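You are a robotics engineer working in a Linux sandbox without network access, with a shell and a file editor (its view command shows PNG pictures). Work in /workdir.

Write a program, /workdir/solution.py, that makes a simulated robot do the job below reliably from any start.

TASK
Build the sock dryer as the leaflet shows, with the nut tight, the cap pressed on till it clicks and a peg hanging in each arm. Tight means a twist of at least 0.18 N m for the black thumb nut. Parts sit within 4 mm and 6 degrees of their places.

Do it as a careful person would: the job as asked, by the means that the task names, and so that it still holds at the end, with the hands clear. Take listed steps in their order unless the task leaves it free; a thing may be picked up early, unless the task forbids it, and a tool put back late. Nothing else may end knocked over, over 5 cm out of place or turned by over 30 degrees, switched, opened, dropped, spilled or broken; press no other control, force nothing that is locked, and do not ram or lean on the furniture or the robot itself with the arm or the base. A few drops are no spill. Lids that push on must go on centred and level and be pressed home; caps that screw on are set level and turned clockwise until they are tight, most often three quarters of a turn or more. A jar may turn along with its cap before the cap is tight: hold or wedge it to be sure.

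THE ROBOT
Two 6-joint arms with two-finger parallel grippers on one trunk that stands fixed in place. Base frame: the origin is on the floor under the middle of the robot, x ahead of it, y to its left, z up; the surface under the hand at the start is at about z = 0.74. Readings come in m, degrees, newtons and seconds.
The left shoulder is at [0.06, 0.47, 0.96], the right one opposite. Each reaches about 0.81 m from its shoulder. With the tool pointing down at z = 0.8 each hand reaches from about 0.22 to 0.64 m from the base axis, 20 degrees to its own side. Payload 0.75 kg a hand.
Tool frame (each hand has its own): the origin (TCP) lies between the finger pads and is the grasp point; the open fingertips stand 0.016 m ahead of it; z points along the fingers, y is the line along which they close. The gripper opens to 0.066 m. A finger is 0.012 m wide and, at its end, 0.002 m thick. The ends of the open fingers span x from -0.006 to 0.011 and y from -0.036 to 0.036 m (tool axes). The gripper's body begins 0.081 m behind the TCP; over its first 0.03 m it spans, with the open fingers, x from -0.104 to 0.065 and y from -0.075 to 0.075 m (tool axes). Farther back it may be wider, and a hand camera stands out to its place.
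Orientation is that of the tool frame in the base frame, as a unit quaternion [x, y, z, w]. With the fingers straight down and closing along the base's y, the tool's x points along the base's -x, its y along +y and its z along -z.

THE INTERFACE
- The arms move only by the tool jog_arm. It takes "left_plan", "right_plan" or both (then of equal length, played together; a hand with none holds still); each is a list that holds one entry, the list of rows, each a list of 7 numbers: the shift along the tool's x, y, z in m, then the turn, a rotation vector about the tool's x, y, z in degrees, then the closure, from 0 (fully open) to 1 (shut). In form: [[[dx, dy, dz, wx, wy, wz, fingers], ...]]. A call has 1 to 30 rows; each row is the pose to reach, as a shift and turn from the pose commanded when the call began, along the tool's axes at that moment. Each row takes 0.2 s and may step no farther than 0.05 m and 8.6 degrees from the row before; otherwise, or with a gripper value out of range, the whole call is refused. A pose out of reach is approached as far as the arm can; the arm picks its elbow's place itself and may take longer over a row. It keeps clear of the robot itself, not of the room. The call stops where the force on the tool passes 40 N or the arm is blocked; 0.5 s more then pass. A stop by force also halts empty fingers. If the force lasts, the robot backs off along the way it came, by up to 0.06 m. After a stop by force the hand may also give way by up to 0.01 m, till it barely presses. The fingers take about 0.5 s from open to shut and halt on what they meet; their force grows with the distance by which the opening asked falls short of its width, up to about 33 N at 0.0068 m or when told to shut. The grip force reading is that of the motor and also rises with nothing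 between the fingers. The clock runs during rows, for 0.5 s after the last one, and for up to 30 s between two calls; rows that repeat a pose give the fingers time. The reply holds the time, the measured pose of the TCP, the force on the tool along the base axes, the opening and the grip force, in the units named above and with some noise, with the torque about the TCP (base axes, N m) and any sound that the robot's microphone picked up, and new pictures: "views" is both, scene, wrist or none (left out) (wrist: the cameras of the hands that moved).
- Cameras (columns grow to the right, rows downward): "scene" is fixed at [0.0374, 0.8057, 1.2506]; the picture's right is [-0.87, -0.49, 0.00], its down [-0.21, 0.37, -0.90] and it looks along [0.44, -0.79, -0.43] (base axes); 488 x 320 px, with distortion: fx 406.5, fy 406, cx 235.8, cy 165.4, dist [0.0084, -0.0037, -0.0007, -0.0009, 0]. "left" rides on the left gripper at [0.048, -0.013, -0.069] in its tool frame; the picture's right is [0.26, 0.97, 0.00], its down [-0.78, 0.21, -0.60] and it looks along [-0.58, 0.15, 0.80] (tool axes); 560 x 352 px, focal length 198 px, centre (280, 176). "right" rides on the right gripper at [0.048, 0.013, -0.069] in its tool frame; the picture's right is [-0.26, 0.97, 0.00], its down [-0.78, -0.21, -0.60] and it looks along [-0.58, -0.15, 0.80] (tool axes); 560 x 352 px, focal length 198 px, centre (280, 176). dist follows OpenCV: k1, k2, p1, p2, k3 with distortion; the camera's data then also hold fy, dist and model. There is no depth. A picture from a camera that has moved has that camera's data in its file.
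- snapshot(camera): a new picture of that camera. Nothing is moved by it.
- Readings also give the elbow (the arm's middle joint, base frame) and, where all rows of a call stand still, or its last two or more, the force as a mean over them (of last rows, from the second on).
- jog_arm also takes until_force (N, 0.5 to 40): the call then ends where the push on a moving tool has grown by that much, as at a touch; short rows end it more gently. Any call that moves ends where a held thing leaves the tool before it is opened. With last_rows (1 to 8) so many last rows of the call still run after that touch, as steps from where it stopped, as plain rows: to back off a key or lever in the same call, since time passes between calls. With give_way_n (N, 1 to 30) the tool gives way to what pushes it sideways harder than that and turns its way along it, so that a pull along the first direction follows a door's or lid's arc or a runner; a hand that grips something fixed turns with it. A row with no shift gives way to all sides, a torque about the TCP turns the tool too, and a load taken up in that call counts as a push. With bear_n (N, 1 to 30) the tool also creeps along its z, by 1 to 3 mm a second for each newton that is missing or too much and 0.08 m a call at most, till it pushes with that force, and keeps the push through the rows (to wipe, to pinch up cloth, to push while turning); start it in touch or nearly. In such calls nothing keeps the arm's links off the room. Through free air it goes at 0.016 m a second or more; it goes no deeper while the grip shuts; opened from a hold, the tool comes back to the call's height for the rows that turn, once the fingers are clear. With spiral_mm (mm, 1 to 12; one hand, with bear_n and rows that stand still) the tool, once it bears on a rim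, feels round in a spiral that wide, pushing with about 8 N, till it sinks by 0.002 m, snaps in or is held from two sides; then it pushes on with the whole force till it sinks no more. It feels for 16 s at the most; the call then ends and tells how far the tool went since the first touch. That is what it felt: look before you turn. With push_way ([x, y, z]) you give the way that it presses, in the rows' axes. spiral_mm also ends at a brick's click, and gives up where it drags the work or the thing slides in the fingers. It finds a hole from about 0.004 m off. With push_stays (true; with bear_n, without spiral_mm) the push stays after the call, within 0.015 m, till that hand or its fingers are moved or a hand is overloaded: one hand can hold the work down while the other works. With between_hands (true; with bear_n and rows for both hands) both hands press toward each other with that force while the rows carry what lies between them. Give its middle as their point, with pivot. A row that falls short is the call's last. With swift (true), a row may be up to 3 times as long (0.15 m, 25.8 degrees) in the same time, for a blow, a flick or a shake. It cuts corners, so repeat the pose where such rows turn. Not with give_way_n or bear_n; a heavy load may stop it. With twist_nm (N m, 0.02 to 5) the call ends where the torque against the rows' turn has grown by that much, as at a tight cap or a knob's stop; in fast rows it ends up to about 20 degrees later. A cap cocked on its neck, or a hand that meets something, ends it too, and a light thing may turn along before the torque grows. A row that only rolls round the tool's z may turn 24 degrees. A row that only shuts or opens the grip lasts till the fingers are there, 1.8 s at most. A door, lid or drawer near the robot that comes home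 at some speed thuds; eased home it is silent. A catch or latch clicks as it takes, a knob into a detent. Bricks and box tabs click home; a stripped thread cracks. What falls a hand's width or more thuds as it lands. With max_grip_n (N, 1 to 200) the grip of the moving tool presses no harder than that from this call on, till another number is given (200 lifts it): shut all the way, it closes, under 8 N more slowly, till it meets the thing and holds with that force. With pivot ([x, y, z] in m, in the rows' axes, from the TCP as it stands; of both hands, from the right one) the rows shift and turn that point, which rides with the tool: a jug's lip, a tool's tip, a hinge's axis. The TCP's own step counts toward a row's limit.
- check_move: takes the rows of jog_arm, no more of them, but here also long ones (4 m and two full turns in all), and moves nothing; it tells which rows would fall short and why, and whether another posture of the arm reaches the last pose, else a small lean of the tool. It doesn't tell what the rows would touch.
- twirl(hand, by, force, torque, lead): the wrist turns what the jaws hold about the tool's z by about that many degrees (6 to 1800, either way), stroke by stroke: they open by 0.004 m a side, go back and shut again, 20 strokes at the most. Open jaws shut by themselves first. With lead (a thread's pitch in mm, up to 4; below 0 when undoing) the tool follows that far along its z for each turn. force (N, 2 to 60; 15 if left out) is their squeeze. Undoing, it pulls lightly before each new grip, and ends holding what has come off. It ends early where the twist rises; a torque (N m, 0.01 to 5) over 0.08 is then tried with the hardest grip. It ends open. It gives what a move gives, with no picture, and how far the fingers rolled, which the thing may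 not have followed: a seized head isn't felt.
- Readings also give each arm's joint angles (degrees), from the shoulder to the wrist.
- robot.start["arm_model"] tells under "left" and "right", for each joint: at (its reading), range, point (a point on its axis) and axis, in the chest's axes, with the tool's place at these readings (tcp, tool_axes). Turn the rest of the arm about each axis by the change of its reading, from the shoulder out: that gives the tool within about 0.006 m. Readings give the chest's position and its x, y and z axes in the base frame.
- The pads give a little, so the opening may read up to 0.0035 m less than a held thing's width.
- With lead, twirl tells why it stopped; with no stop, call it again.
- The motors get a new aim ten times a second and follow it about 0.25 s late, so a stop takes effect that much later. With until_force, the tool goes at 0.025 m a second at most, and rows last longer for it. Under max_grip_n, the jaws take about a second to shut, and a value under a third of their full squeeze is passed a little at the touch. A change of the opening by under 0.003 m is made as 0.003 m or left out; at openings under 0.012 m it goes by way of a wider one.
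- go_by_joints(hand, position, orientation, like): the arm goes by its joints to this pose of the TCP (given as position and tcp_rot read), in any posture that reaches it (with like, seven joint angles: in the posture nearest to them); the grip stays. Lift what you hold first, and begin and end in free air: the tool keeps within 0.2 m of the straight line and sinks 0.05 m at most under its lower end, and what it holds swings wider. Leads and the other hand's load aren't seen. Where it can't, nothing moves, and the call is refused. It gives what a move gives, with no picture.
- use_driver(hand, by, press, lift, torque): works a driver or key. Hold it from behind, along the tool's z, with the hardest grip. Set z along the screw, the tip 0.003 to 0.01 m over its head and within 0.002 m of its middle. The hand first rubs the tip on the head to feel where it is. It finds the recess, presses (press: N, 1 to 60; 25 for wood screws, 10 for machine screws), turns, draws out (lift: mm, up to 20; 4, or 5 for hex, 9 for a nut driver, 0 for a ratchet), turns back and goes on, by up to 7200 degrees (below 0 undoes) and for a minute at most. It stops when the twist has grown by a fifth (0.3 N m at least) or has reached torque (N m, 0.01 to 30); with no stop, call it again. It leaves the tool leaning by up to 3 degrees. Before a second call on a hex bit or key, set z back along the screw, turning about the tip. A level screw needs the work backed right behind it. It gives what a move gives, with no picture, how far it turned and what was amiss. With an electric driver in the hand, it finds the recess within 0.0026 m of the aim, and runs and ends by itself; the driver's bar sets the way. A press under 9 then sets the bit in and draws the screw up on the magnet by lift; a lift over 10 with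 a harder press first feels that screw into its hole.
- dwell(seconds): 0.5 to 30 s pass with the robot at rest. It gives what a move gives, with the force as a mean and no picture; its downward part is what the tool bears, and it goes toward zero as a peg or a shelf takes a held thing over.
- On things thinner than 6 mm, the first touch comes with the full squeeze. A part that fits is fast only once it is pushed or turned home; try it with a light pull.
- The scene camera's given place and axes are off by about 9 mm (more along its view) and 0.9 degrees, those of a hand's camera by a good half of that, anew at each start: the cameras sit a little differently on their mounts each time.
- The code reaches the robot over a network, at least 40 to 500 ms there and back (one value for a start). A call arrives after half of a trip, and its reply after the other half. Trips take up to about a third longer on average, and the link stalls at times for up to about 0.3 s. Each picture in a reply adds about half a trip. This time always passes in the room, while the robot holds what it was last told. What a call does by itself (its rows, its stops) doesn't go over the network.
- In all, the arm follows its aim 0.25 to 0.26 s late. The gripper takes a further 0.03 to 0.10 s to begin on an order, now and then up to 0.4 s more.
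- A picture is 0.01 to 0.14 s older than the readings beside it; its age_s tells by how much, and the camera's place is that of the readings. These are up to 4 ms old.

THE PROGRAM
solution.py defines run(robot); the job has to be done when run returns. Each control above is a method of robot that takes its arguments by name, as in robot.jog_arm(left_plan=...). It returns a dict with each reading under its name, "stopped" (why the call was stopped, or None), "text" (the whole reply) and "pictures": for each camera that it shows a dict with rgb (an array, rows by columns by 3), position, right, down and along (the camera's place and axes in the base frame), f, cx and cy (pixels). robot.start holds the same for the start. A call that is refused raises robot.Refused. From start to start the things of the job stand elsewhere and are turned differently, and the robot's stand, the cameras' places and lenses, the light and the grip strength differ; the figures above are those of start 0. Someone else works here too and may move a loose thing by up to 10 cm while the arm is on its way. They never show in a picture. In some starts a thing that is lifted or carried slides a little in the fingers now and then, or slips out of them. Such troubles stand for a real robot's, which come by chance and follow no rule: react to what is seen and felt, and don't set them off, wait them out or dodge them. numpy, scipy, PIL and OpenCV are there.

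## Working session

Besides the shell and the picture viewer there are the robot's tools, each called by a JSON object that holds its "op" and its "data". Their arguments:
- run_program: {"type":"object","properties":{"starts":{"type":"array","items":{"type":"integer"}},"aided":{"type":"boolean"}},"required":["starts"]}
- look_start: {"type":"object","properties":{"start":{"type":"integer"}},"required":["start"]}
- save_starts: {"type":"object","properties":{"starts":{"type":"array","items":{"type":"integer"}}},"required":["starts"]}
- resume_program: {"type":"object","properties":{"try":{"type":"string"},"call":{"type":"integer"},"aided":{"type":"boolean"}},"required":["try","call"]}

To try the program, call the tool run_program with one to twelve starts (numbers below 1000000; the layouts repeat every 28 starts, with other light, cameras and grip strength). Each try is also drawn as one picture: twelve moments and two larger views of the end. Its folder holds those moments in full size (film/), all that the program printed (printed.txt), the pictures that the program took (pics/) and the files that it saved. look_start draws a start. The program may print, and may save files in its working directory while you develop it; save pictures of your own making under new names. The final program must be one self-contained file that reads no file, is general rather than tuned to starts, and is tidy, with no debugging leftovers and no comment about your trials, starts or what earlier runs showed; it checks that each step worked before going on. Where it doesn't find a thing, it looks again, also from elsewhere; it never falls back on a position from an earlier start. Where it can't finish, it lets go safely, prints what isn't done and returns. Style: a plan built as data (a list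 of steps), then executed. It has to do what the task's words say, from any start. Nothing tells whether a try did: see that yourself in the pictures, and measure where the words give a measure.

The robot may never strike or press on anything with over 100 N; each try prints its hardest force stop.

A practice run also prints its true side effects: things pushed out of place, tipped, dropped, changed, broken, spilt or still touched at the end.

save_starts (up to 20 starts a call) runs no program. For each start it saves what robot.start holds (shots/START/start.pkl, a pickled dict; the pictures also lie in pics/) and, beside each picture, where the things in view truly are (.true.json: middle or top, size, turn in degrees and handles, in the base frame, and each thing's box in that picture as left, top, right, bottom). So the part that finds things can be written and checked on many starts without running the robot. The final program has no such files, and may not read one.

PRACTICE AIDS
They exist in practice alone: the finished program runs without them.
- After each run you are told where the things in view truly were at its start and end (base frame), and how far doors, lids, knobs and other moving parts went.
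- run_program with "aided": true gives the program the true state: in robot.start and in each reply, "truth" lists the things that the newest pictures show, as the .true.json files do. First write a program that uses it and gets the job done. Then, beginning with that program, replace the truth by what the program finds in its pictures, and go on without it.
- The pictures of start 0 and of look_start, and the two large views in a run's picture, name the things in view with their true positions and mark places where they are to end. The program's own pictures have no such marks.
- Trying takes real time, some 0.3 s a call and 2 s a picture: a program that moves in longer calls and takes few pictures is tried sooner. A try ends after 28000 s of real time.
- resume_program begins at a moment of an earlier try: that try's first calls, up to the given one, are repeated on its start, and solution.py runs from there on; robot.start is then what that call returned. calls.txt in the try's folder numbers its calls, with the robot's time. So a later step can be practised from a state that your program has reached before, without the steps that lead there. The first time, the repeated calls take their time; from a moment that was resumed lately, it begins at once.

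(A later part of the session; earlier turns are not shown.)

```bash
cd /workdir; cat src/e_vision.py; cat t66.py t67.py t68.py; cat ev.py
```

```text
# ---------------------------------------------------------------- pictures

CAMERA_PLAY = np.r_[np.full(3, 0.001), np.full(3, 0.25 * DEG)]


def hidden(points, eye, things, margin):
    """Which points the things, grown by the margin, hide from the eye. What nearly touches the eye is shrunk."""
    solids, balls = np.concatenate([t.solids() for t in things]), np.concatenate([t.balls() for t in things])
    rays, centres = points - eye, balls[:, :3] - eye
    reach = unit(rays) @ centres.T
    i, j = np.nonzero((norm(centres) ** 2 - reach ** 2 < (balls[:, 3] + 0.003) ** 2) & (reach - balls[:, 3] < norm(rays)[:, None]))
    at_eye = (solids[..., :3] @ eye + solids[..., 3] - margin)[j]
    at_eye += np.maximum(0.006 - at_eye.max(1, keepdims=True), 0)
    rise = (solids[j, :, :3] @ rays[i, :, None])[..., 0]
    crossing = -at_eye / np.where(abs(rise) < 1e-9, 1e-9, rise)
    cut = np.where(rise <= -1e-9, crossing, 0).max(1) < np.where(rise > -1e-9, crossing, 1).min(1)
    return np.bincount(i[cut], minlength=len(points)) > 0


def surround(image):
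    """The median around each pixel."""
    small = np.clip(image[2::4, 2::4], 0, 255).astype(np.uint8)
    return cv2.resize(cv2.medianBlur(small, 17).astype(np.float32), image.shape[::-1])


class Picture(Body):
    """A hand camera's picture, with its pose as best known."""

    def __init__(self, arm, data):
        self.arm, self.q, self.width = arm, arm.q, arm.width
        self.other_q, self.other_width = arm.other.q, arm.other.width
        self.f, self.centre = data['f'], np.array([data['cx'], data['cy']]) - 0.5
        self.size = np.array(data['rgb'].shape[1::-1])
        self.tones = cv2.GaussianBlur(data['rgb'].astype(np.float32), (0, 0), 0.6)
        self.maps, self.woods = {}, None
        self.reset()

    def reset(self):
        """Puts the camera and the grippers where the arms' readings say."""
        self.local = self.home = self.arm.camera(self.q)
        self.fingers = [finger.ride(self) for finger in hand_at(self.arm.tool(self.q), self.width)[1:]]
        self.other_hand = hand_at(self.arm.other.tool(self.other_q), self.other_width)

    def project(self, points, T=None):
        X = carry(inv(self.T if T is None else T), points)
        return X[..., :2] / np.maximum(X[..., 2:], 1e-3) * self.f + self.centre, X[..., 2]

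    def rays(self, pixels):
        return np.c_[(pixels - self.centre) / self.f, np.ones(len(pixels))] @ self.T[:3, :3].T

    def shows(self, points, things=()):
        """Which points lie in the picture with nothing in front of them."""
        uv, depth = self.project(points)
        seen = (depth > 0.02) & (uv > 3).all(1) & (uv < self.size - 4).all(1)
        for blinds, margin in ((self.fingers, 0.0012), (self.other_hand, 0.002), (things, -4e-4)):
            if blinds and seen.any():
                seen[seen] = ~hidden(points[seen], self.place, blinds, margin)
        return seen

    def outline(self, thing, things):
        """The thing's edge samples in view, some pixels apart (in its own frame)."""
        E, view = thing.shape.edges, carry(inv(thing.T), self.place[None]) - thing.shape.edges[:, :3]
        first, second = (view * E[:, 6:9]).sum(1) > 0, (view * E[:, 9:12]).sum(1) > 0
        E = E[np.where(E[:, 12] == ROUNDED, first != second, first | second)]
        uv, across = self.across(E, thing.T)
        cells = np.c_[uv / 3, np.arctan2(*across.T) % np.pi].astype(int) @ [4, 8192, 1]
        E = E[np.unique(cells, return_index=True)[1]]
        return E[self.shows(carry(thing.T, E[:, :3]), things)]

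    def across(self, E, T):
        """Pixels of edge samples, and the direction across each edge."""
        uv = self.project(carry(T, E[:, :3]))[0]
        way = self.project(carry(T, E[:, :3] + 1e-4 * E[:, 3:6]))[0] - uv
        return uv, unit(way[:, ::-1] * [-1, 1] + 1e-12)

    def edge_offsets(self, uv, across, width):
        """How far across each sample the nearest clear edge lies, and how clear it is."""
        steps = np.arange(-int(5 * width) - 3, int(5 * width) + 4) / 2
        line = uv[:, None] + steps[:, None] * across[:, None]
        tones = sum(cv2.remap(self.tones, (line + k * across[:, None, ::-1] * [-1, 1]).astype(np.float32), None, cv2.INTER_CUBIC,
                              borderMode=cv2.BORDER_REPLICATE) for k in (-1, 0, 1)) / 3
        slope = norm(tones[:, 2:] - tones[:, :-2])
        before, peak, after, steps = slope[:, :-2], slope[:, 1:-1], slope[:, 2:], steps[2:-2]
        strength = ((peak >= after) & (peak > before)) * 8 * peak / np.sqrt(abs(tones[:, 2:-2].mean(-1)) + 10)
        merit = np.minimum(strength, 30) * np.exp(-steps ** 2 / (2 * width ** 2))
        best = np.arange(len(uv)), merit.argmax(1)
        fine = 0.25 * (before - after)[best] / np.minimum((before - 2 * peak + after)[best], -1e-6)
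        return steps[best[1]] + np.clip(fine, -0.25, 0.25), ramp(strength[best], 4, 16)

    def wood_offsets(self, uv, across, width):
        """The same for the step from wood to anything else, which can be told from far off."""
        steps, span = np.arange(-int(3 * width) - 14, int(3 * width) + 15), min(int(width) + 2, 14)
        wood = np.cumsum(self.lookup(self.wood(), uv[:, None] + steps[:, None] * across[:, None]), 1)
        step, steps = (2 * wood[:, span:-span] - wood[:, 2 * span:] - wood[:, :-2 * span]) / (2 * span), steps[span:-span] + 0.5
        best = np.argmax(np.where(step > 0.6, step + 0.3 * np.exp(-steps ** 2 / (2 * width ** 2)), 0), 1)
        return steps[best], ramp(step[np.arange(len(uv)), best], 0.6, 0.9)

    def clear(self, things=()):
        """1 where the picture shows what lies on the table, 0 where a gripper or one of the things stands before it."""
        rays = self.rays(np.c_[tuple(grid(*[np.arange(1.5, n, 4) for n in self.size[::-1]]))][:, ::-1])
        ends = self.place + rays * np.minimum((self.place[2] - 0.79) / np.maximum(-rays[:, 2], 1e-3), 1)[:, None]
        clear = self.shows(ends, things).reshape(-1, self.size[0] // 4).astype(np.uint8)
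        return cv2.resize(cv2.erode(clear, None, borderValue=0).astype(np.float32), self.size)

    def wood(self):
        """1 where wood shows, -1 where something else does, 0 behind the grippers."""
        if self.woods is None:
            self.woods = (2 * self.colour('wood') - 1) * self.clear()
        return self.woods

    def colour(self, name):
        """How much each pixel looks like a colour."""
        if name not in self.maps:
            r, g, b = np.moveaxis(self.tones * (1 + 0.8 * (self.tones / 255) ** 5), -1, 0)
            total = r + g + b + 30
            warm, green = (r - b) / total, (2 * g - r - b) / total
            light, wood = total / (6 * surround(total / 6) + 3), ramp(surround(warm * 500 + 100), 130, 150)
            grey = ramp(warm, 0.12, 0.06) * ramp(abs(green), 0.07, 0.04)
            maps = dict(wood=ramp(warm, 0.06, 0.13), teal=ramp(green - warm, 0.06, 0.14), pink=ramp(green, -0.06, -0.12),
                        yellow=ramp(green, 0.04, 0.07) * ramp(warm, 0.03, 0.07),
                        white=grey * np.maximum(ramp(light, 1.03, 1.15), 0.8 * wood * ramp(light, 0.45, 0.65)),
                        black=ramp(warm, 0.16, 0.08) * ramp(abs(green), 0.1, 0.06) * ramp(light - 0.3 * wood, 0.9, 0.65))
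            self.maps = {name: maps[name]}
        return self.maps[name]

    def lookup(self, image, uv):
        flat = np.clip(uv + 0.5, 0, self.size - 1).astype(np.int32) @ np.array([1, self.size[0]], np.int32)
        return image.ravel()[flat]


def spread(thing, frame, millimetres, degrees):
    """How far a thing may be off along and about the axes of a frame, as shifts and turns in its own."""
    T = inv(thing.T) @ frame
    R = T[:3, :3]
    return np.block([[R, np.cross(T[:3, 3], R.T).T], [0 * R, R]]) * np.r_[np.array(millimetres) / 1000, np.array(degrees) * DEG]


def fit(pictures, things, free=None, widths=(2.5, 1.5, 1, 1), play=CAMERA_PLAY, seek=Picture.edge_offsets, blinds=(), evenly=True):
    """Moves the cameras (by their play, if any) and the free things (by their spreads) till the things' edges meet the pictures'.

    Gives for each thing how much of it met an edge and how much is in view; evenly, each of its pieces counts about 1 in a picture."""
    spreads = {**(free or {}), **{picture: play for picture in pictures if play is not None}}
    slots = {body: np.arange(6 * i, 6 * i + 6) for i, body in enumerate(spreads)}
    homes = inv(np.array([body.local if body.home is None else body.home for body in spreads]))
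    stiffness = block_diag(*[inv(S @ S.T) if S.ndim == 2 else np.diag(S ** -2.0) for S in spreads.values()])
    outlines = [[(thing, E) for thing in things for E in [picture.outline(thing, [*things, *blinds])] if len(E)] for picture in pictures]
    for width in widths:
        H, pull = stiffness.copy(), -stiffness @ six(homes @ np.array([body.local for body in spreads])).ravel()
        found = {thing: np.zeros(2) for thing in things}
        for picture, parts in zip(pictures, outlines):
            picture.firmness = np.zeros((6, 6))
            for thing, E in parts:
                uv, across = picture.across(E, thing.T)
                offset, clear = seek(picture, uv, across, width)
                X = carry(inv(picture.T) @ thing.T, E[:, :3])
                depth = np.maximum(X[:, 2], 0.02)
                slope = np.c_[across, -(across * X[:, :2]).sum(1) / depth] * (picture.f / depth)[:, None]
                blur = (0.5 * width) ** 2 + (2e-4 * picture.f / depth) ** 2
                real, met = E[:, 12] != ABSENT, (abs(offset) < 1.5 * np.sqrt(blur)) & (clear > 0.2)
                weight = real * clear / blur / (1 + offset ** 2 / (4 * blur)) ** 2
                share = 1 / ((E[:, 13] == E[:, 13:]).sum(1) + 10) if evenly else np.full(len(E), 0.025)
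                found[thing] += share @ (met == real), share.sum()
                signs = {body: (body in thing.chain()) - (body is picture) for body in (picture, *thing.chain()) if body in spreads}
                if signs:
                    frames = [inv(body.T) @ picture.T for body in signs]
                    J = np.hstack([sign * np.c_[slope @ T[:3, :3].T, np.cross(carry(T, X), slope @ T[:3, :3].T)]
                                   for sign, T in zip(signs.values(), frames)])
                    index = np.concatenate([slots[body] for body in signs])
                    H[np.ix_(index, index)] += J.T * weight @ J
                    pull[index] += J.T @ (weight * offset)
                    if list(signs) == [picture]:
                        picture.firmness += J.T * weight @ J
        for body, step in zip(spreads, np.linalg.solve(H, pull).reshape(-1, 6)):
            body.local = body.local @ pose(step)
    return found


def rate(*counts):
    """How well some things fit, from 0 to 1."""
    hits, samples = np.sum(counts, 0)
    return hits / (samples + 0.25)


def calibrate(pictures):
    """Lets the arms learn from pictures whose poses were fitted."""
    for picture in pictures:
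        weight = picture.firmness @ inv(np.eye(6) + (0.5 * CAMERA_PLAY[:, None]) ** 2 * picture.firmness)
        picture.arm.sightings.append((picture.q, picture.T, weight))
    for arm in {picture.arm for picture in pictures}:
        arm.learn()


def over_board(x, y):
    """How far inside the board's edge a place lies."""
    x0, x1, y0, y1 = BOARD_SPAN
    return np.minimum(np.minimum(x - x0, x1 - x), np.minimum(y - y0, y1 - y))


def best_on_wood(pictures, poses, marks, signs):
    """The pose at which most marks lie on wood (sign 1) or off it (-1)."""
    match = 0
    for picture in pictures:
        uv, depth = picture.project(marks, inv(poses) @ picture.T)
        match = match + (picture.lookup(picture.wood(), uv) * (depth > 0)) @ signs
    return poses[np.argmax(match)]


def find_board(pictures):
    """The rough pose of the board; from then on it defines the frame that the arms are calibrated in."""
    x, y = grid(np.arange(-0.225, 0.2, 0.015), np.arange(-0.51, 0.52, 0.015))
    inside = np.minimum(over_board(x, y), np.hypot(x, y) - BASE_RADIUS)
    marks, signs = np.c_[x, y, 0 * x + BOARD], np.sign(inside) * (abs(inside) < 0.06)
    x, y, yaw = grid(np.arange(0.3, 0.7, 0.02), np.arange(-0.26, 0.2, 0.02), np.arange(-16, 17, 4) * DEG)
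    return best_on_wood(pictures, at(x, y) @ turn(2, yaw), marks[signs != 0], signs[signs != 0])


def align(pictures, layout, reach):
    """Learns the arms' errors afresh from where the pictures show the board; they may be some pixels (reach) off."""
    rim, fixed = [Thing('rim', layout)], [Thing('board', layout), Thing('mast', layout)]
    rounds = [(rim, Picture.wood_offsets, width) for width in (40, 30, 20, 15, 10, 7, 5, 4, 3, 2) if width <= reach]
    for things, seek, width in rounds + [(fixed, Picture.edge_offsets, width) for width in (2, 2, 1.5, 1)]:
        for picture in pictures:
            picture.reset()
            picture.arm.sightings.clear()
            fit([picture], things, widths=[width] * 2, play=4 * width * CAMERA_PLAY, seek=seek)
        calibrate(pictures)
from off import *
# model arm yaw against truth in the dumps after the arms were placed
def arm_errors(b,T):
    yaw0=np.arctan2(b.layout[1,0],b.layout[0,0]); out={}
    hub=[t for t in T if t['name']=='dryer hub']
    for k in range(6):
        a=b.placed.get(f'arm {k+1}')
        if a is None: continue
        y=(np.arctan2(a.T[1,0],a.T[0,0])-yaw0)/DEG
        c=[wrap(y-t['yaw'],360) for t in T if t['name']=='dryer arm' and t['centre'][2]>.9 and abs(wrap(y-t['yaw'],360))<25]
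        if c: out[k]=c[0]
    return out
if __name__=='__main__':
  for run in sys.argv[1:]:
    ck=[load(f).robot.n for f in sorted(glob.glob(f'runs/{run}/ck_*.pkl'))]
    rows=[]
    for f in sorted(glob.glob(f'runs/{run}/s*.pkl')):
        n=int(f[-8:-4]); step=np.searchsorted(ck,n)
        if step<15: continue
        b,P,part,a=dump(run,f[-9:-4]); e=arm_errors(b,truth_of(P))
        rows.append((step,n,e))
    for step in range(15,21):
        print(run,step,' '.join(f'{e.get(step-15,np.nan):.0f}' for s,n,e in rows if s==step)[:110],'| worst',max([abs(v) for s,n,e in rows if s==step for v in e.values()]+[0]).__round__())
from off import *
run,k,lo,hi=sys.argv[1],*map(int,sys.argv[2:5])
for f in sorted(glob.glob(f'runs/{run}/s*.pkl')):
    n=int(f[-8:-4])
    if not lo<=n<=hi: continue
    b,P,part,a=dump(run,f[-9:-4]); T=truth_of(P); yaw0=np.arctan2(b.layout[1,0],b.layout[0,0])
    A=b.placed[f'arm {k}']; H=b.placed['hub']; yw=lambda t:(np.arctan2(t.T[1,0],t.T[0,0])-yaw0)/DEG
    c=[t for t in T if t['name']=='dryer arm' and t['centre'][2]>.9 and abs(wrap(yw(A)-t['yaw'],360))<25]; h=[t for t in T if t['name']=='dryer hub']
    print(n,len(P),f'model arm {yw(A):.1f} hub {wrap(yw(H)-30,60):.1f} stand {yw(b.stand):.1f} rating {A.rating:.2f}',fmt(inv(A.home)@A.local),'true',c and (c[0]['yaw'],c[0]['tilt'],c[0]['centre']),h and (wrap(h[0]['yaw']-30,60),h[0]['centre']))
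import pickle,sys,glob,numpy as np,re
def wrap(a,p): return (a+p/2)%p-p/2
for run in sorted(sum([glob.glob(f'runs/{b}') for b in sys.argv[1:]],[])):
    ck=[int(l.split()[3]) for l in open(run+'/trace.txt') if l.startswith('CK')]
    f=open(run+'/log.pk','rb'); pickle.load(f); last={}; hub=None; ev=[]; fin={}
    try:
        while 1:
            n,name,kw,r=pickle.load(f)
            if name!='snapshot': continue
            T=r.get('truth',[]); h=[t for t in T if t['name']=='dryer hub' and abs(t['centre'][2]-.907)<.002]
            if not h: continue
            h=h[0]
            for t in T:
                d=np.array(t['centre'])-h['centre']
                if t['name']=='dryer arm' and abs(d[2]-.01)<.0035 and .06<np.hypot(*d[:2])<.08:
                    dev=wrap(t['yaw']-h['yaw'],60); ang=t['yaw']-dev; k=[30,330,90,270,150,210].index(int(round((ang-30)/60)*60+30)%360)+1
                    step=np.searchsorted(ck,n)
                    if step<k+4: continue
                    e=d[:2]-.0705*np.array([np.cos(np.radians(ang)),np.sin(np.radians(ang))])
                    if abs(dev-last.get(k,0))>=3: ev.append(f's{step}@{n}:a{k}{dev:+.0f}'); last[k]=dev
                    fin[k]=(dev,np.hypot(*e)*1000)
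    except EOFError: pass
    print(run[5:],' '.join(ev)[:230]); print('      final',' '.join(f'{v[0]:+.0f}/{v[1]:.1f}' for k,v in sorted(fin.items())))
from off import *
import off
G=sys.modules['ck'].__dict__
raw=[c.cell_contents for c in Workplace.sight.__closure__ if getattr(c.cell_contents,'__name__','')=='sight'][0]
def light(run,name):
    u=pickle.Unpickler(open(f'runs/{run}/{name}.pkl','rb')); rec=Rec(Fk())
    u.persistent_load=lambda i: rec if i[0]=='robot' else SHAPES[i[1]] if i[0]=='shape' else globals()[i[1]]
    return u.load()[0]
def cases(run,kind):
    for f in sorted(glob.glob(f'runs/{run}/s[0-9]*.pkl')):
        name=f[-9:-4]; b,part,a,ns=light(run,name)
        if part is not None and part.kind==kind and any(x.held is part for x in b.arms): yield name,b,part
def nose_error(b,part,T):
    hub=[t for t in T if t['name']=='dryer hub']; H=b.placed['hub']
    if not hub: return
    Ht=at(*hub[0]['centre'])@turn(2,np.arctan2(H.T[1,0],H.T[0,0])+wrap(hub[0]['yaw']*DEG-np.arctan2(H.T[1,0],H.T[0,0]),60*DEG))
    est=inv(H.T)@part.T
    c=[inv(Ht)@at(*t['centre'])@turn(2,t['yaw']*DEG) for t in T if t['name']=='dryer arm']
    c=[x for x in c if norm(x[:3,3]-est[:3,3])<.02]
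    if not c: return
    n=[TENON,0,0,1]; e=(est@n-c[0]@n)[:3]; e[2]=est[2,3]-c[0][2,3]
    return est[:3,:3].T@e*1000
if __name__=='__main__':
  for run in sys.argv[1:]:
    for name,b,part in cases(run,'arm'):
        if 'hub' not in b.placed or not 0.012<(part.place-b.placed['hub'].place)[2]<.06 or norm((part.place-b.placed['hub'].place)[:2])>.085: continue
        b,P,part,a=dump(run,name); T=truth_of(P); t=time.time(); RANDOM.bit_generator.state=np.random.default_rng(0).bit_generator.state
        e0=nose_error(b,part,T)
        raw(b,P,part,*a); e=nose_error(b,part,T)
        if e is not None: print(run[:3],run[9:],name,len(b.placed)-3,P[0].arm.side[0],f'{P[0].arm.grip*1000:.0f} {part.rating:.2f} before {norm(e0[:2]):.1f} after {norm(e[:2]):.1f}',np.round(e,1),f'{time.time()-t:.1f}s',flush=True)
```

```bash
cd /workdir; cat src/g_plan.py
```

```text
# ---------------------------------------------------------------- planning

EITHER_WAY = np.r_[ROUND, ROUND @ turn(0, np.pi)]
SYMMETRY = dict(dish=ROUND, sleeve=EITHER_WAY, hub=ROUND[::6], arm=ROUND[:1], disc=EITHER_WAY, nut=ROUND, cap=ROUND, peg=ROUND[::18])
HANDOVER_COST, STOPOVER_COST = 3, 20
PICK_LIFT, RELEASE_ROOM, RING_WIDTH = 0.06, 0.009, 0.0264
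ALOFT = at(z=2)
JOINT_SPREAD = np.array([0.6, 0.5, 0.7, 1, 1, 1])
Pick = namedtuple('Pick', 'part arm q aim grasp width opening')


def tool_at(place, heading, tilt, roll):
    """The tool with its pads at a place, tilted from straight down towards a heading (degrees)."""
    return place @ turn(2, heading * DEG) @ turn(1, -tilt * DEG) @ DOWN @ turn(2, roll * DEG) @ at(*-PAD)


def opening(width, room=0.016):
    return np.minimum(width + room, OPEN)


def backed(tool, distance=0.05):
    """The tool drawn back from a grasp, along its fingers and a little upwards."""
    return tool @ at(*distance * unit(np.array([0.3 * tool[2, 0], 0, -1])))


@cache
def grasps(kind):
    """The ways to hold a part: the tool's pose in the part's frame, the width held, and a cost."""
    def family(width, cost, xs, zs, headings, tilts, frame=EYE):
        x, z, heading, tilt, roll = grid(xs, zs, headings, tilts, [0, 180])
        return tool_at(at(x, 0, z) @ frame, heading, tilt, roll), np.full(len(x), width), cost(x, z, abs(tilt)) + 0 * x

    upper, every = np.arange(0, 91, 10), np.arange(0, 181, 10)
    if kind == 'arm':
        sets = [family(0.0092, lambda x, z, tilt: 12 * (x + 0.04) + tilt / 150, [-0.04, -0.02, 0, 0.015], [0.01], [0], np.arange(-165, 181, 15)),
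                family(RING_WIDTH, lambda x, z, tilt: 2, [RING], [0.012], [135, 155, 180, 205, 225], np.arange(15, 76, 15)),
                *[family(0.0129, lambda x, z, tilt: 10 * (x + 0.04) + 100 * rise + tilt / 150, xs, [0.0096], [0], np.arange(-60, 61, 15),
                         turn(0, side * DEG) @ at(z=rise)) for side in (90, -90) for xs, rise in (([-0.025, -0.005, 0.015], 0), ([RING], 0.009))]]
    elif kind == 'peg':
        sets = [family(0.022, lambda x, z, tilt: tilt / 200, [0], [0.027], np.arange(0, 180, 30), np.arange(0, 106, 15)),
                family(0.0132, lambda x, z, tilt: 0.5, [0], [0.0095], [0, 90], np.arange(75, 136, 15)),
                family(0.0072, lambda x, z, tilt: 0.5, [0], [0.001], [0], np.arange(60, 136, 15))]
    else:
        width, middle, heights, headings, tilts = dict(
            dish=(0.0254, 0.008, [0.008, 0.014], [0], every), sleeve=(0.026, 0, [-0.01, 0, 0.008, 0.014], [0], upper),
            hub=(0.058, 0, [0, 0.006], [0, 15, 30, 45], every), disc=(0.0542, 0, [0.0015, 0.003, 0.0045], [0], upper),
            nut=(0.0312, 0.003, [0.003, 0.005], [0], every), cap=(0.017, -0.002, [-0.002, 0.001], [0], every))[kind]
        sets = [family(width, lambda x, z, tilt: abs(z - middle) / np.ptp(SHAPES[kind].corners[:, 2]) * 2 + tilt / 200, [0], heights, headings, tilts)]
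    tools, widths, costs = map(np.concatenate, zip(*sets))
    part = Space(EYE, [Thing(kind, ALOFT).points()])
    clear = [part.hand_gap(ALOFT @ tool, width + 0.006) > 0.001 and part.hand_gap(ALOFT @ tool @ at(z=-0.015), opening(width)) > 0.002
             for tool, width in zip(tools, widths)]
    return tools[clear], widths[clear], costs[clear]


def cheapest(bounds, price, patience=10 ** 6):
    """The cheapest choice, given what each costs at least and a function that gives a choice's cost and result."""
    best = np.inf, None
    for index in zip(*np.unravel_index(np.argsort(bounds, axis=None)[:patience], np.shape(bounds))):
        if not bounds[index] < best[0] - 0.1:
            break
        best = min(best, price(*index), key=lambda choice: choice[0])
    return best


def shortest(lengths):
    """The shortest way from the first node of a graph to the second, or None."""
    before, way = dijkstra(lengths, indices=1, return_predecessors=True)[1], [0]
    while way[-1] >= 0 and way[-1] != 1:
        way.append(before[way[-1]])
    return way if way[-1] == 1 else None


def ease(arm, tools):
    """The better posture for each tool pose, and how awkward it is; the arm's whim varies that, so that a failed choice isn't repeated."""
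    q = np.nan_to_num(arm.postures(tools))
    margin = (np.minimum(q - LOW, HIGH - q) * [1, 4, 1, 1, 1, 1]).min(-1)
    cost = (2 * ramp(q[..., 2], 55 * DEG, 22 * DEG) ** 2 + 2 * ramp(abs(q[..., 4]), 28 * DEG, 8 * DEG) + ramp(margin, 25 * DEG, 5 * DEG)
            + 0.1 * abs(q[..., 3]) + 0.03 * abs(q[..., 5]) + np.sin(4 * q + arm.whim[0]) @ arm.whim[1])
    over_table = (tools[..., 2, :3] @ PALM.corners.T).min(-1) + tools[..., 2, 3] > TABLE
    cost = np.where((margin > 5 * DEG) & (q[..., 2] > 22 * DEG) & (abs(q[..., 4]) > 8 * DEG) & over_table, cost, np.inf)
    return np.where((cost[0] <= cost[1])[..., None], q[0], q[1]), cost.min(0)


class Space:
    """Obstacles as points over the table."""

    def __init__(self, layout, points):
        self.layout, self.to_board, self.points = layout, inv(layout), np.concatenate(points).astype(np.float32)
        self.tall = self.points[self.points[:, 2] > 0.8][::3]

    def plus(self, *points):
        return Space(self.layout, [self.points, *points])

    def without(self, thing):
        return Space(self.layout, [self.points[depth_in(thing.solids(), self.points).max(1) < -0.001]])

    def hand_gap(self, tool, width, load=None):
        """How far a hand, and a part that rides on it, stay from the obstacles. The fingertips may graze the table."""
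        local = carry(inv(tool).astype(np.float32), self.points)
        local = local[(abs(local - np.float32([-0.01, 0, -0.07])) < np.float32([0.14, 0.14, 0.2])).all(1)]
        gaps = [PALM.distance(local) - 0.003, FINGER.distance(np.c_[local[:, 0], abs(local[:, 1]) - width / 2, local[:, 2]])]
        tips = FINGER.corners + [0, width / 2, -0.003]
        corners = [tips, tips * [1, -1, 1], PALM.corners * 1.03]
        if load:
            gaps.append(load.shape.distance(carry(inv(load.local), local)))
            corners.append(carry(load.local, load.shape.corners))
        corners = carry(self.to_board @ tool, np.concatenate(corners))
        return min(*gaps, (corners[:, 2] - np.where(over_board(*corners.T[:2]) > -0.004, BOARD, TABLE)).min())

    def gap(self, arm, path, width, load=None, enough=0.0):
        """The least gap of hand and forearm along a path; ends early under enough."""
        least = ROOM
        for _, fore, tool in zip(*arm.frames(np.atleast_2d(path))):
            local = carry(inv(fore), self.tall)
            local[:, 0] -= np.clip(local[:, 0], 0, FOREARM)
            least = min(least, self.hand_gap(tool, width, load), norm(local).min(initial=1) - 0.05)
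            if least < enough:
                break
        return least

    def stroke(self, arm, q, tools, width):
        """What it costs to take the tool from a posture through some poses (inf: it can't be done)."""
        line = [arm.tool(q)]
        if self.hand_gap(line[0], width) < 0.001:
            return np.inf
        for T in tools:
            line += list(blend(line[-1], T, int(apart(line[-1], T)[0] / 0.015) + 1))
        costs = ease(arm, np.array(line))[1]
        if costs.max() == np.inf or (path := arm.trace(line, q)) is None:
            return np.inf
        gap = self.gap(arm, path, width, enough=0.001)
        return costs.max() - costs[0] + 1.5 * ramp(gap, 0.007, 0.001) ** 2 if gap >= 0.001 else np.inf

    def stopovers(self, arm, q):
        """Postures by which an arm may get away from a tight one: back, away from the mast, towards the shoulder, and up."""
        tool, stops = arm.tool(q), [q]
        ways = [backed(tool, 1)[:3, 3] - tool[:3, 3]] + [unit(way * [1, 1, 0]) for way in (tool[:3, 3] - self.layout[:3, 3], arm.shoulder[:3, 3] - tool[:3, 3])]
        for way, distance in product(ways, (0.07, 0.15)):
            if (path := arm.trace(blend(tool, at(*way * distance) @ tool, 6), q)) is not None:
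                stops.append(path[-1])
        return stops[1:] + [stop - [0, lift * DEG, 0, 0, 0, 0] for stop, lift in [(q, 8), *product(stops, [20])]]

    def route(self, arm, goal):
        """Postures that lead the arm to a goal, with its load over the table and as much room round it as can be had."""
        ends = [self.gap(arm, q, arm.width, arm.held, -1) - 0.002 for q in (arm.q, goal)]
        limits = (max(0.2, self.layout[0, 3] - 0.2), self.layout[0, 3] + 0.08) if arm.held else (0.2, 1)
        front, back = min(limits[0], arm.place[0], arm.tool(goal)[0, 3]) - 0.01, max(limits[1], arm.place[0], arm.tool(goal)[0, 3]) + 0.02

        @cache
        def free(a, b, room):
            path = arm.between([stops[a], stops[b]], 0.015)
            tools = arm.tool(path)
            near = [ends[k] + 0.25 * np.maximum(apart(tools, arm.tool(stops[k]))[0] - 0.03, 0) for k in (0, 1)]
            needs = np.minimum(np.minimum(*near), room)
            return (front < tools[:, 0, 3].min() and tools[:, 0, 3].max() < back
                    and all(self.gap(arm, path[i], arm.width, arm.held) >= needs[i] for i in RANDOM.permutation(len(path))))

        stops, seeds = [arm.q, goal], [arm.q, goal, *arm.trail, *self.stopovers(arm, arm.q), *self.stopovers(arm, goal)]
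        samples = seeds[2:] + [arm.q + (goal - arm.q) * RANDOM.random() + RANDOM.normal(size=6) * spread * JOINT_SPREAD - [0, 0.2, 0, 0, 0, 0]
                               for spread in np.linspace(0.1, 0.7, 70)]
        for room in (0.02, 0.012, 0.007):
            stops += [q for q in np.clip(samples, LOW + [0.1, 0.1, 0.4, 0.1, 0.1, 0.1], HIGH - 0.02)
                      if front < arm.tool(q)[0, 3] < back and self.gap(arm, q, arm.width, arm.held) > min(room, min(ends) + 0.008)]
            lengths = norm((np.array(stops)[:, None] - stops) * [1, 1, 1, 0.4, 0.4, 0.2]) + 0.1
            while (way := shortest(lengths)):
                blocked = next((pair for pair in zip(way, way[1:]) if not free(*sorted(pair), room)), None)
                if not blocked:
                    return [stops[i] for i in way[1:]]
                lengths[blocked] = lengths[blocked[::-1]] = np.inf
            samples = RANDOM.choice(seeds, 50) + RANDOM.normal(size=(50, 6)) * 0.2 * JOINT_SPREAD
        raise Blocked(f'no free way for the {arm.side} arm')


class Reach:
    """For each grasp (rows), the best of some tool poses (columns) for an arm to come to, open at and rise from."""

    def __init__(self, space, arm, tools, extra_costs, openings, lift, can_shut=lambda k, tool, width: True):
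        self.space, self.arm, self.tools, self.lift, self.can_shut = space, arm, tools, lift, can_shut
        self.q, costs = ease(arm, tools)
        self.costs, self.openings = costs + extra_costs, np.broadcast_to(openings, costs.shape)
        self.bounds = self.costs.min(1)
        self.best = cache(lambda k: cheapest(self.costs[k], lambda s: self.price(k, s)))

    def price(self, k, s):
        q, tool = self.q[k, s], self.tools[k, s]
        cost = self.costs[k, s] + self.space.stroke(self.arm, q, [backed(tool)], self.openings[k, s])
        if cost == np.inf or not self.can_shut(k, tool, self.openings[k, s]):
            return np.inf, s
        return cost + self.space.stroke(self.arm, q, [at(z=self.lift) @ tool], self.openings[k, s]), s


def hand_points(tool, width):
    return np.concatenate([thing.points()[::2 if thing.kind == 'palm' else 1] for thing in hand_at(tool, width)])


def passing_cost(first, first_width, second, second_width):
    """How well two hands get along on one part (inf: they would touch)."""
    gap = ROOM
    for a, a_width, b, b_width in ((first, first_width, second, second_width), (second, second_width, first, first_width)):
        if gap > 0.003:
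            space = Space(EYE, [hand_points(ALOFT @ a, a_width)])
            gap = min(gap, *[space.hand_gap(ALOFT @ b @ at(z=-back), width) for back, width in ((0, b_width), (0, opening(b_width)), (0.025, opening(b_width)))])
    return HANDOVER_COST + 1.5 * ramp(gap, 0.012, 0.003) + ramp(first[:3, 2] @ second[:3, 2], 0, 0.8) if gap > 0.003 else np.inf


class Chooser:
    """Chooses the hands and grasps that bring a part to its seat, which it enters from some height (lift) above."""

    def __init__(self, space, arms, kind, seat, lift):
        self.space, self.arms, self.kind, self.lift = space, arms, kind, lift
        self.tools, self.widths, self.costs = grasps(kind)
        self.turns = SYMMETRY[kind][::max(1, len(SYMMETRY[kind]) // 12)]
        # A peg may face any way, and be let go a little above its seat.
        variants = np.concatenate([at(z=z) @ ROUND[::2] for z in (0, 0.006, 0.014, 0.02, 0.025)]) if kind == 'peg' else SYMMETRY[kind]
        self.goals, self.goal_costs = seat @ variants, 40 * variants[:, 2, 3]
        self.ends = cache(lambda arm: self.reach_goals(arm, self.tools, self.widths))

    def reach_goals(self, arm, tools, widths):
        return Reach(self.space, arm, self.goals @ tools[:, None], self.goal_costs, opening(widths[:, None], RELEASE_ROOM), self.lift)

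    def reach_part(self, space, arm, part, daring):
        """A long part that lies flat may be taken askew: it turns as the fingers shut. Daring picks vary more and leave less room."""
        lies = self.kind == 'arm' or abs(part.T[2, 2]) < 0.9
        turns, rest = np.arange(len(SYMMETRY[self.kind])), space.without(part)
        index, skew = grid(turns[::3 if lies and len(turns) > 6 else 1], [0, -15, 15, -30, 30] if lies and self.kind != 'hub' else [0])
        sway, lean, room = EYE, 0.0, 0.011 if self.kind == 'peg' else 0.016
        if daring:
            index, skew, room = RANDOM.choice(index, 400), RANDOM.uniform(-55, 55, 400) * skew.any(), RANDOM.uniform(0.007, 0.016, 400)
            sway = about(PAD, pose(RANDOM.uniform([-0.004, 0, -0.004, 0, -0.17, 0], [0.004, 0, 0.001, 0, 0.17, 0], (400, 6))))
            lean = RANDOM.uniform(-15, 15, 400) * (RANDOM.random(400) < 0.7) * (self.kind != 'arm')
        holds = SYMMETRY[self.kind][index] @ self.tools[:, None] @ sway
        tools = about((part.T @ holds @ [*PAD, 1])[..., :3], turn(2, skew * DEG)) @ part.T @ holds @ about(PAD, turn(0, lean * DEG))
        by_ring = (self.widths == RING_WIDTH)[:, None]
        holds = np.where(by_ring[..., None, None], inv(part.T) @ tools, holds)
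        costs = np.where(abs(skew) > np.where(by_ring, 15, np.where(abs(tools[..., 2, 1]) < 0.5, 90, 0)), np.inf, abs(skew) / 12 + abs(lean) / 8)
        return holds, Reach(space, arm, tools, costs, opening(self.widths[:, None], room + 0.0007 * abs(skew)), PICK_LIFT,
                            lambda k, tool, wide: all(rest.hand_gap(tool, width) > 0.001 for width in np.arange(self.widths[k], wide, 0.007)))

    def end(self, arm, k):
        return self.ends(arm).best(k)[0] + self.costs[k]

    @cache
    def least_end(self, arm):
        return cheapest(self.ends(arm).bounds + self.costs, lambda k: (self.end(arm, k), k))[0]

    def onward(self, arm, grasp, width, passes):
        """Cost and choice of the other hand's grasp, for a part to be passed on once or twice."""
        tools = self.turns[None] @ self.tools[:, None]
        facing = HANDOVER_COST + ramp(tools[..., :3, 2] @ grasp[:3, 2], 0, 0.8)
        facing[norm(tools[..., :3, 3] - 0.02 * tools[..., :3, 2] - grasp[:3, 3] + 0.02 * grasp[:3, 2]) < 0.03] = np.inf
        if passes == 1:
            rest, bounds = lambda k, s: self.end(arm.other, k), self.ends(arm.other).bounds + self.costs
        else:
            rest = lambda k, s: self.onward(arm.other, tools[k, s], self.widths[k], 1)[0] + self.costs[k] / 2
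            bounds = self.costs / 2 + HANDOVER_COST + self.least_end(arm) + 0.5

        def price(k, s):
            if passes == 1 and rest(k, s) == np.inf:
                return np.inf, None
            cost = passing_cost(grasp, width, tools[k, s], self.widths[k])
            return cost + (rest(k, s) if cost < np.inf else 0), (tools[k, s], self.widths[k])
        return cheapest(facing + bounds[:, None], price, 12 if passes == 2 else 10 ** 6)

    def from_table(self, space, parts, daring=False):
        """The best pick among some parts, or None. As a last resort a part is picked only to be set down elsewhere."""
        starts = [(part, arm, *self.reach_part(space, arm, part, daring)) for part in parts for arm in self.arms]
        bounds = [[reach.bounds + rest for rest in (self.ends(arm).bounds + self.costs, self.costs / 2 + HANDOVER_COST + self.least_end(arm.other) + 0.5,
                                                    self.costs / 2 + 2 * HANDOVER_COST + self.least_end(arm) + 1, self.costs + STOPOVER_COST)]
                  for _, arm, _, reach in starts]

        def price(i, passes, k):
            part, arm, holds, reach = starts[i]
            cost, s = reach.best(k)
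            if cost == np.inf:
                return cost, None
            if passes in (1, 2):
                cost += self.onward(arm, self.tools[k], self.widths[k], passes)[0] + self.costs[k] / 2
            else:
                cost += self.costs[k] + STOPOVER_COST if passes else self.end(arm, k)
            return cost, Pick(part, arm, reach.q[k, s], inv(part.T) @ reach.tools[k, s], holds[k, s], self.widths[k], reach.openings[k, s])
        return cheapest(np.array(bounds), price)[1]

    def from_hand(self, arm):
        """What to do with a held part: no passes with posture and goal, or some with the next grasp and width; or None."""
        def price(passes):
            if passes:
                cost, choice = self.onward(arm, inv(arm.held.local), arm.grip, passes)
                return cost, (passes, choice)
            reach = self.reach_goals(arm, inv(arm.held.local)[None], np.array([arm.grip]))
            cost, s = reach.best(0)
            return cost, (0, (reach.q[0, s], self.goals[s]))
        return cheapest(np.arange(3) * (HANDOVER_COST + 1.0), price)[1]


def meeting(space, giver, grasp, width):
    """Postures at which one hand offers its part and the other takes it with a grasp, low over the table and with the cameras looking down."""
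    count, taker = 8000, giver.other
    poses = space.layout @ at(*RANDOM.uniform([-0.19, -0.25, 0.84], [0, 0.3, 1.1], (count, 3)).T)
    poses[:, :3, :3] = Rotation.random(count, random_state=RANDOM).as_matrix()
    tools = poses @ inv(giver.held.local), poses @ grasp
    (first, first_cost), (second, second_cost) = ease(giver, tools[0]), ease(taker, tools[1])
    costs = first_cost + second_cost + 4 * poses[:, 2, 3] + (tools[0] @ giver.mount)[:, 2, 2] / 2 + (tools[1] @ taker.mount)[:, 2, 2]

    def price(i):
        cost = costs[i]
        for arm, q, wide in ((giver, first[i], giver.grip), (taker, second[i], width)):
            if min(space.gap(arm, q, OPEN, arm.held), arm.tool(q)[0, 3] - 0.2) < 0.022:
                return np.inf, None
            cost += space.stroke(arm, q, [arm.tool(q) @ at(z=-0.06)], OPEN)
        forearms = [carry(arm.frames(q)[1], np.linspace([0, 0, 0], [FOREARM, 0, 0], 8)) for arm, q in ((giver, first[i]), (taker, second[i]))]
        return cost if norm(forearms[0][:, None] - forearms[1]).min() > 0.16 else np.inf, (first[i], second[i])
    return cheapest(costs, price)[1]


def spare_place(space, arm):
    """A posture at which the hand holds its part just over a free bit of the board, upright and in both hands' reach if it can; or None."""
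    count = 8000
    x, y, heading, tilt, roll = RANDOM.uniform([-0.15, -0.38, 0, 0, 0], [0.08, 0.38, 360, 55, 360], (count, 5)).T
    tools = tool_at(space.layout @ at(x, y), heading, tilt, roll)
    load = carry(arm.held.local, arm.held.shape.corners)
    tips = FINGER.corners + [0, opening(arm.grip) / 2, 0]
    lowest = [(tools[:, 2, :3] @ points.T).min(1) for points in (load, tips, tips * [1, -1, 1], PALM.corners)]
    tools[:, 2, 3] = BOARD + 0.005 - np.min(lowest, 0)
    q, costs = ease(arm, tools)
    costs += 100 * (lowest[0] - np.min(lowest, 0)) - 3 * (tools @ arm.held.local)[:, 2, 2]
    costs += 15 * np.maximum(norm(tools[:, :2, 3] - arm.other.shoulder[:2, 3]) - 0.55, 0)

    def price(i):
        room = norm(space.points[:, :2] - (tools[i] @ arm.held.local)[:2, 3]).min() - norm(arm.held.shape.corners).max()
        if room < 0.02:
            return np.inf, None
        return costs[i] + ramp(room, 0.06, 0.02) + space.stroke(arm, q[i], [at(z=0.05) @ tools[i]], opening(arm.grip)), q[i]
    return cheapest(costs, price)[1]


def viewpoint(space, arm, spot, blinds, distance, elevation, across=()):
    """A posture from which the arm's camera sees a spot well, and what the other hand holds, looking across some directions; or None."""
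    count, load = 6000, [arm.other.held] * bool(arm.other.held)
    heading, rise = RANDOM.uniform(0, 2 * np.pi, count), elevation * DEG + RANDOM.normal(size=count) * 15 * DEG
    away = distance * RANDOM.uniform(0.95, 1.6, count) ** 2
    aim = turn(2, RANDOM.uniform(0, 2 * np.pi, count)) @ turn(1, RANDOM.uniform(-25, 25, count) * DEG) @ turn(0, RANDOM.uniform(-29, -20, count) * DEG)
    cameras = at(*spot) @ turn(2, heading) @ turn(1, -rise - np.pi / 2) @ at(z=-away) @ aim
    q, cost = ease(arm, cameras @ inv(arm.mount))
    cost = 0.5 * cost + 1.5 * away / distance + abs(rise - elevation * DEG) * 1.5 + 0.1 * abs(q - arm.q).sum(1) + 0.5 * cameras[:, 2, 2]
    sight = unit(spot - cameras[:, :3, 3])
    cost += 2 * sum((sight @ way) ** 2 for way in across)
    for part in load:
        x, y, z = np.moveaxis(carry(inv(cameras) @ part.T, part.shape.corners[::3]), -1, 0)
        behind = carry(space.to_board, spot + sight * np.minimum((spot[2] - TABLE) / np.maximum(-sight[:, 2:], 1e-3), 0.5))
        cost += 3 * ((abs(x) > 1.3 * z) | (y < -0.85 * z) | (y > 0.1 * z)).mean(1) + 0.7 * ((behind[:, 0] > LEAFLET[0]) & (behind[:, 1] < 0))

    def price(i):
        if arm.tool(q[i])[0, 3] < 0.2 or space.gap(arm, q[i], OPEN) < 0.02:
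            return np.inf, None
        sights = [(spot + ring(0.008, 0.002, 8), blinds + load)] + [(carry(part.T, part.shape.corners), blinds) for part in load]
        return cost[i] + 4 * sum(hidden(points, cameras[i, :3, 3], things, 0).mean() for points, things in sights), q[i]
    return cheapest(cost, price, 1500)[1]


def swings(space, arm, nut):
    """Cost and choice (headings, tilt, roll) of a clockwise swing of the hand round the nut."""
    start, span, tilt, roll = grid(np.arange(0, 360, 10), [110, 90, 70, 50, 30], np.arange(20, 91, 10), [0, 180])
    headings = start[:, None] - span[:, None] * np.linspace(0, 1, 9)
    tools = tool_at(at(*nut), headings, tilt[:, None], roll[:, None])
    q, costs = ease(arm, tools)
    costs = costs.max(1) + 150 / span + tilt / 50

    def price(i):
        path = arm.trace(tools[i], q[i, 0])
        if path is None or space.gap(arm, path, 0.046) < 0.002:
            return np.inf, None
        return costs[i] + space.stroke(arm, q[i, 0], [backed(tools[i, 0])], 0.046), (path, headings[i], tilt[i], roll[i])
    return cheapest(costs, price)


def bracing(space, arm, stand):
    """Cost and posture for pressing the shut fingers on the rim of the stand's base."""
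    side, heading, tilt, roll = grid(np.arange(0, 360, 15), np.arange(0, 360, 15), np.arange(20, 66, 5), [0, 180])
    tools = tool_at(stand @ turn(2, side * DEG) @ at(0.061, 0, BASE_TOP + 0.014), heading - side, tilt, roll)
    tools[:, :3, 3] -= 0.005 * tools[:, :3, 2]
    q, costs = ease(arm, tools)
    costs += tilt / 40
    return cheapest(costs, lambda i: (costs[i] + space.stroke(arm, q[i], [backed(tools[i])], 0.004), q[i]))
```

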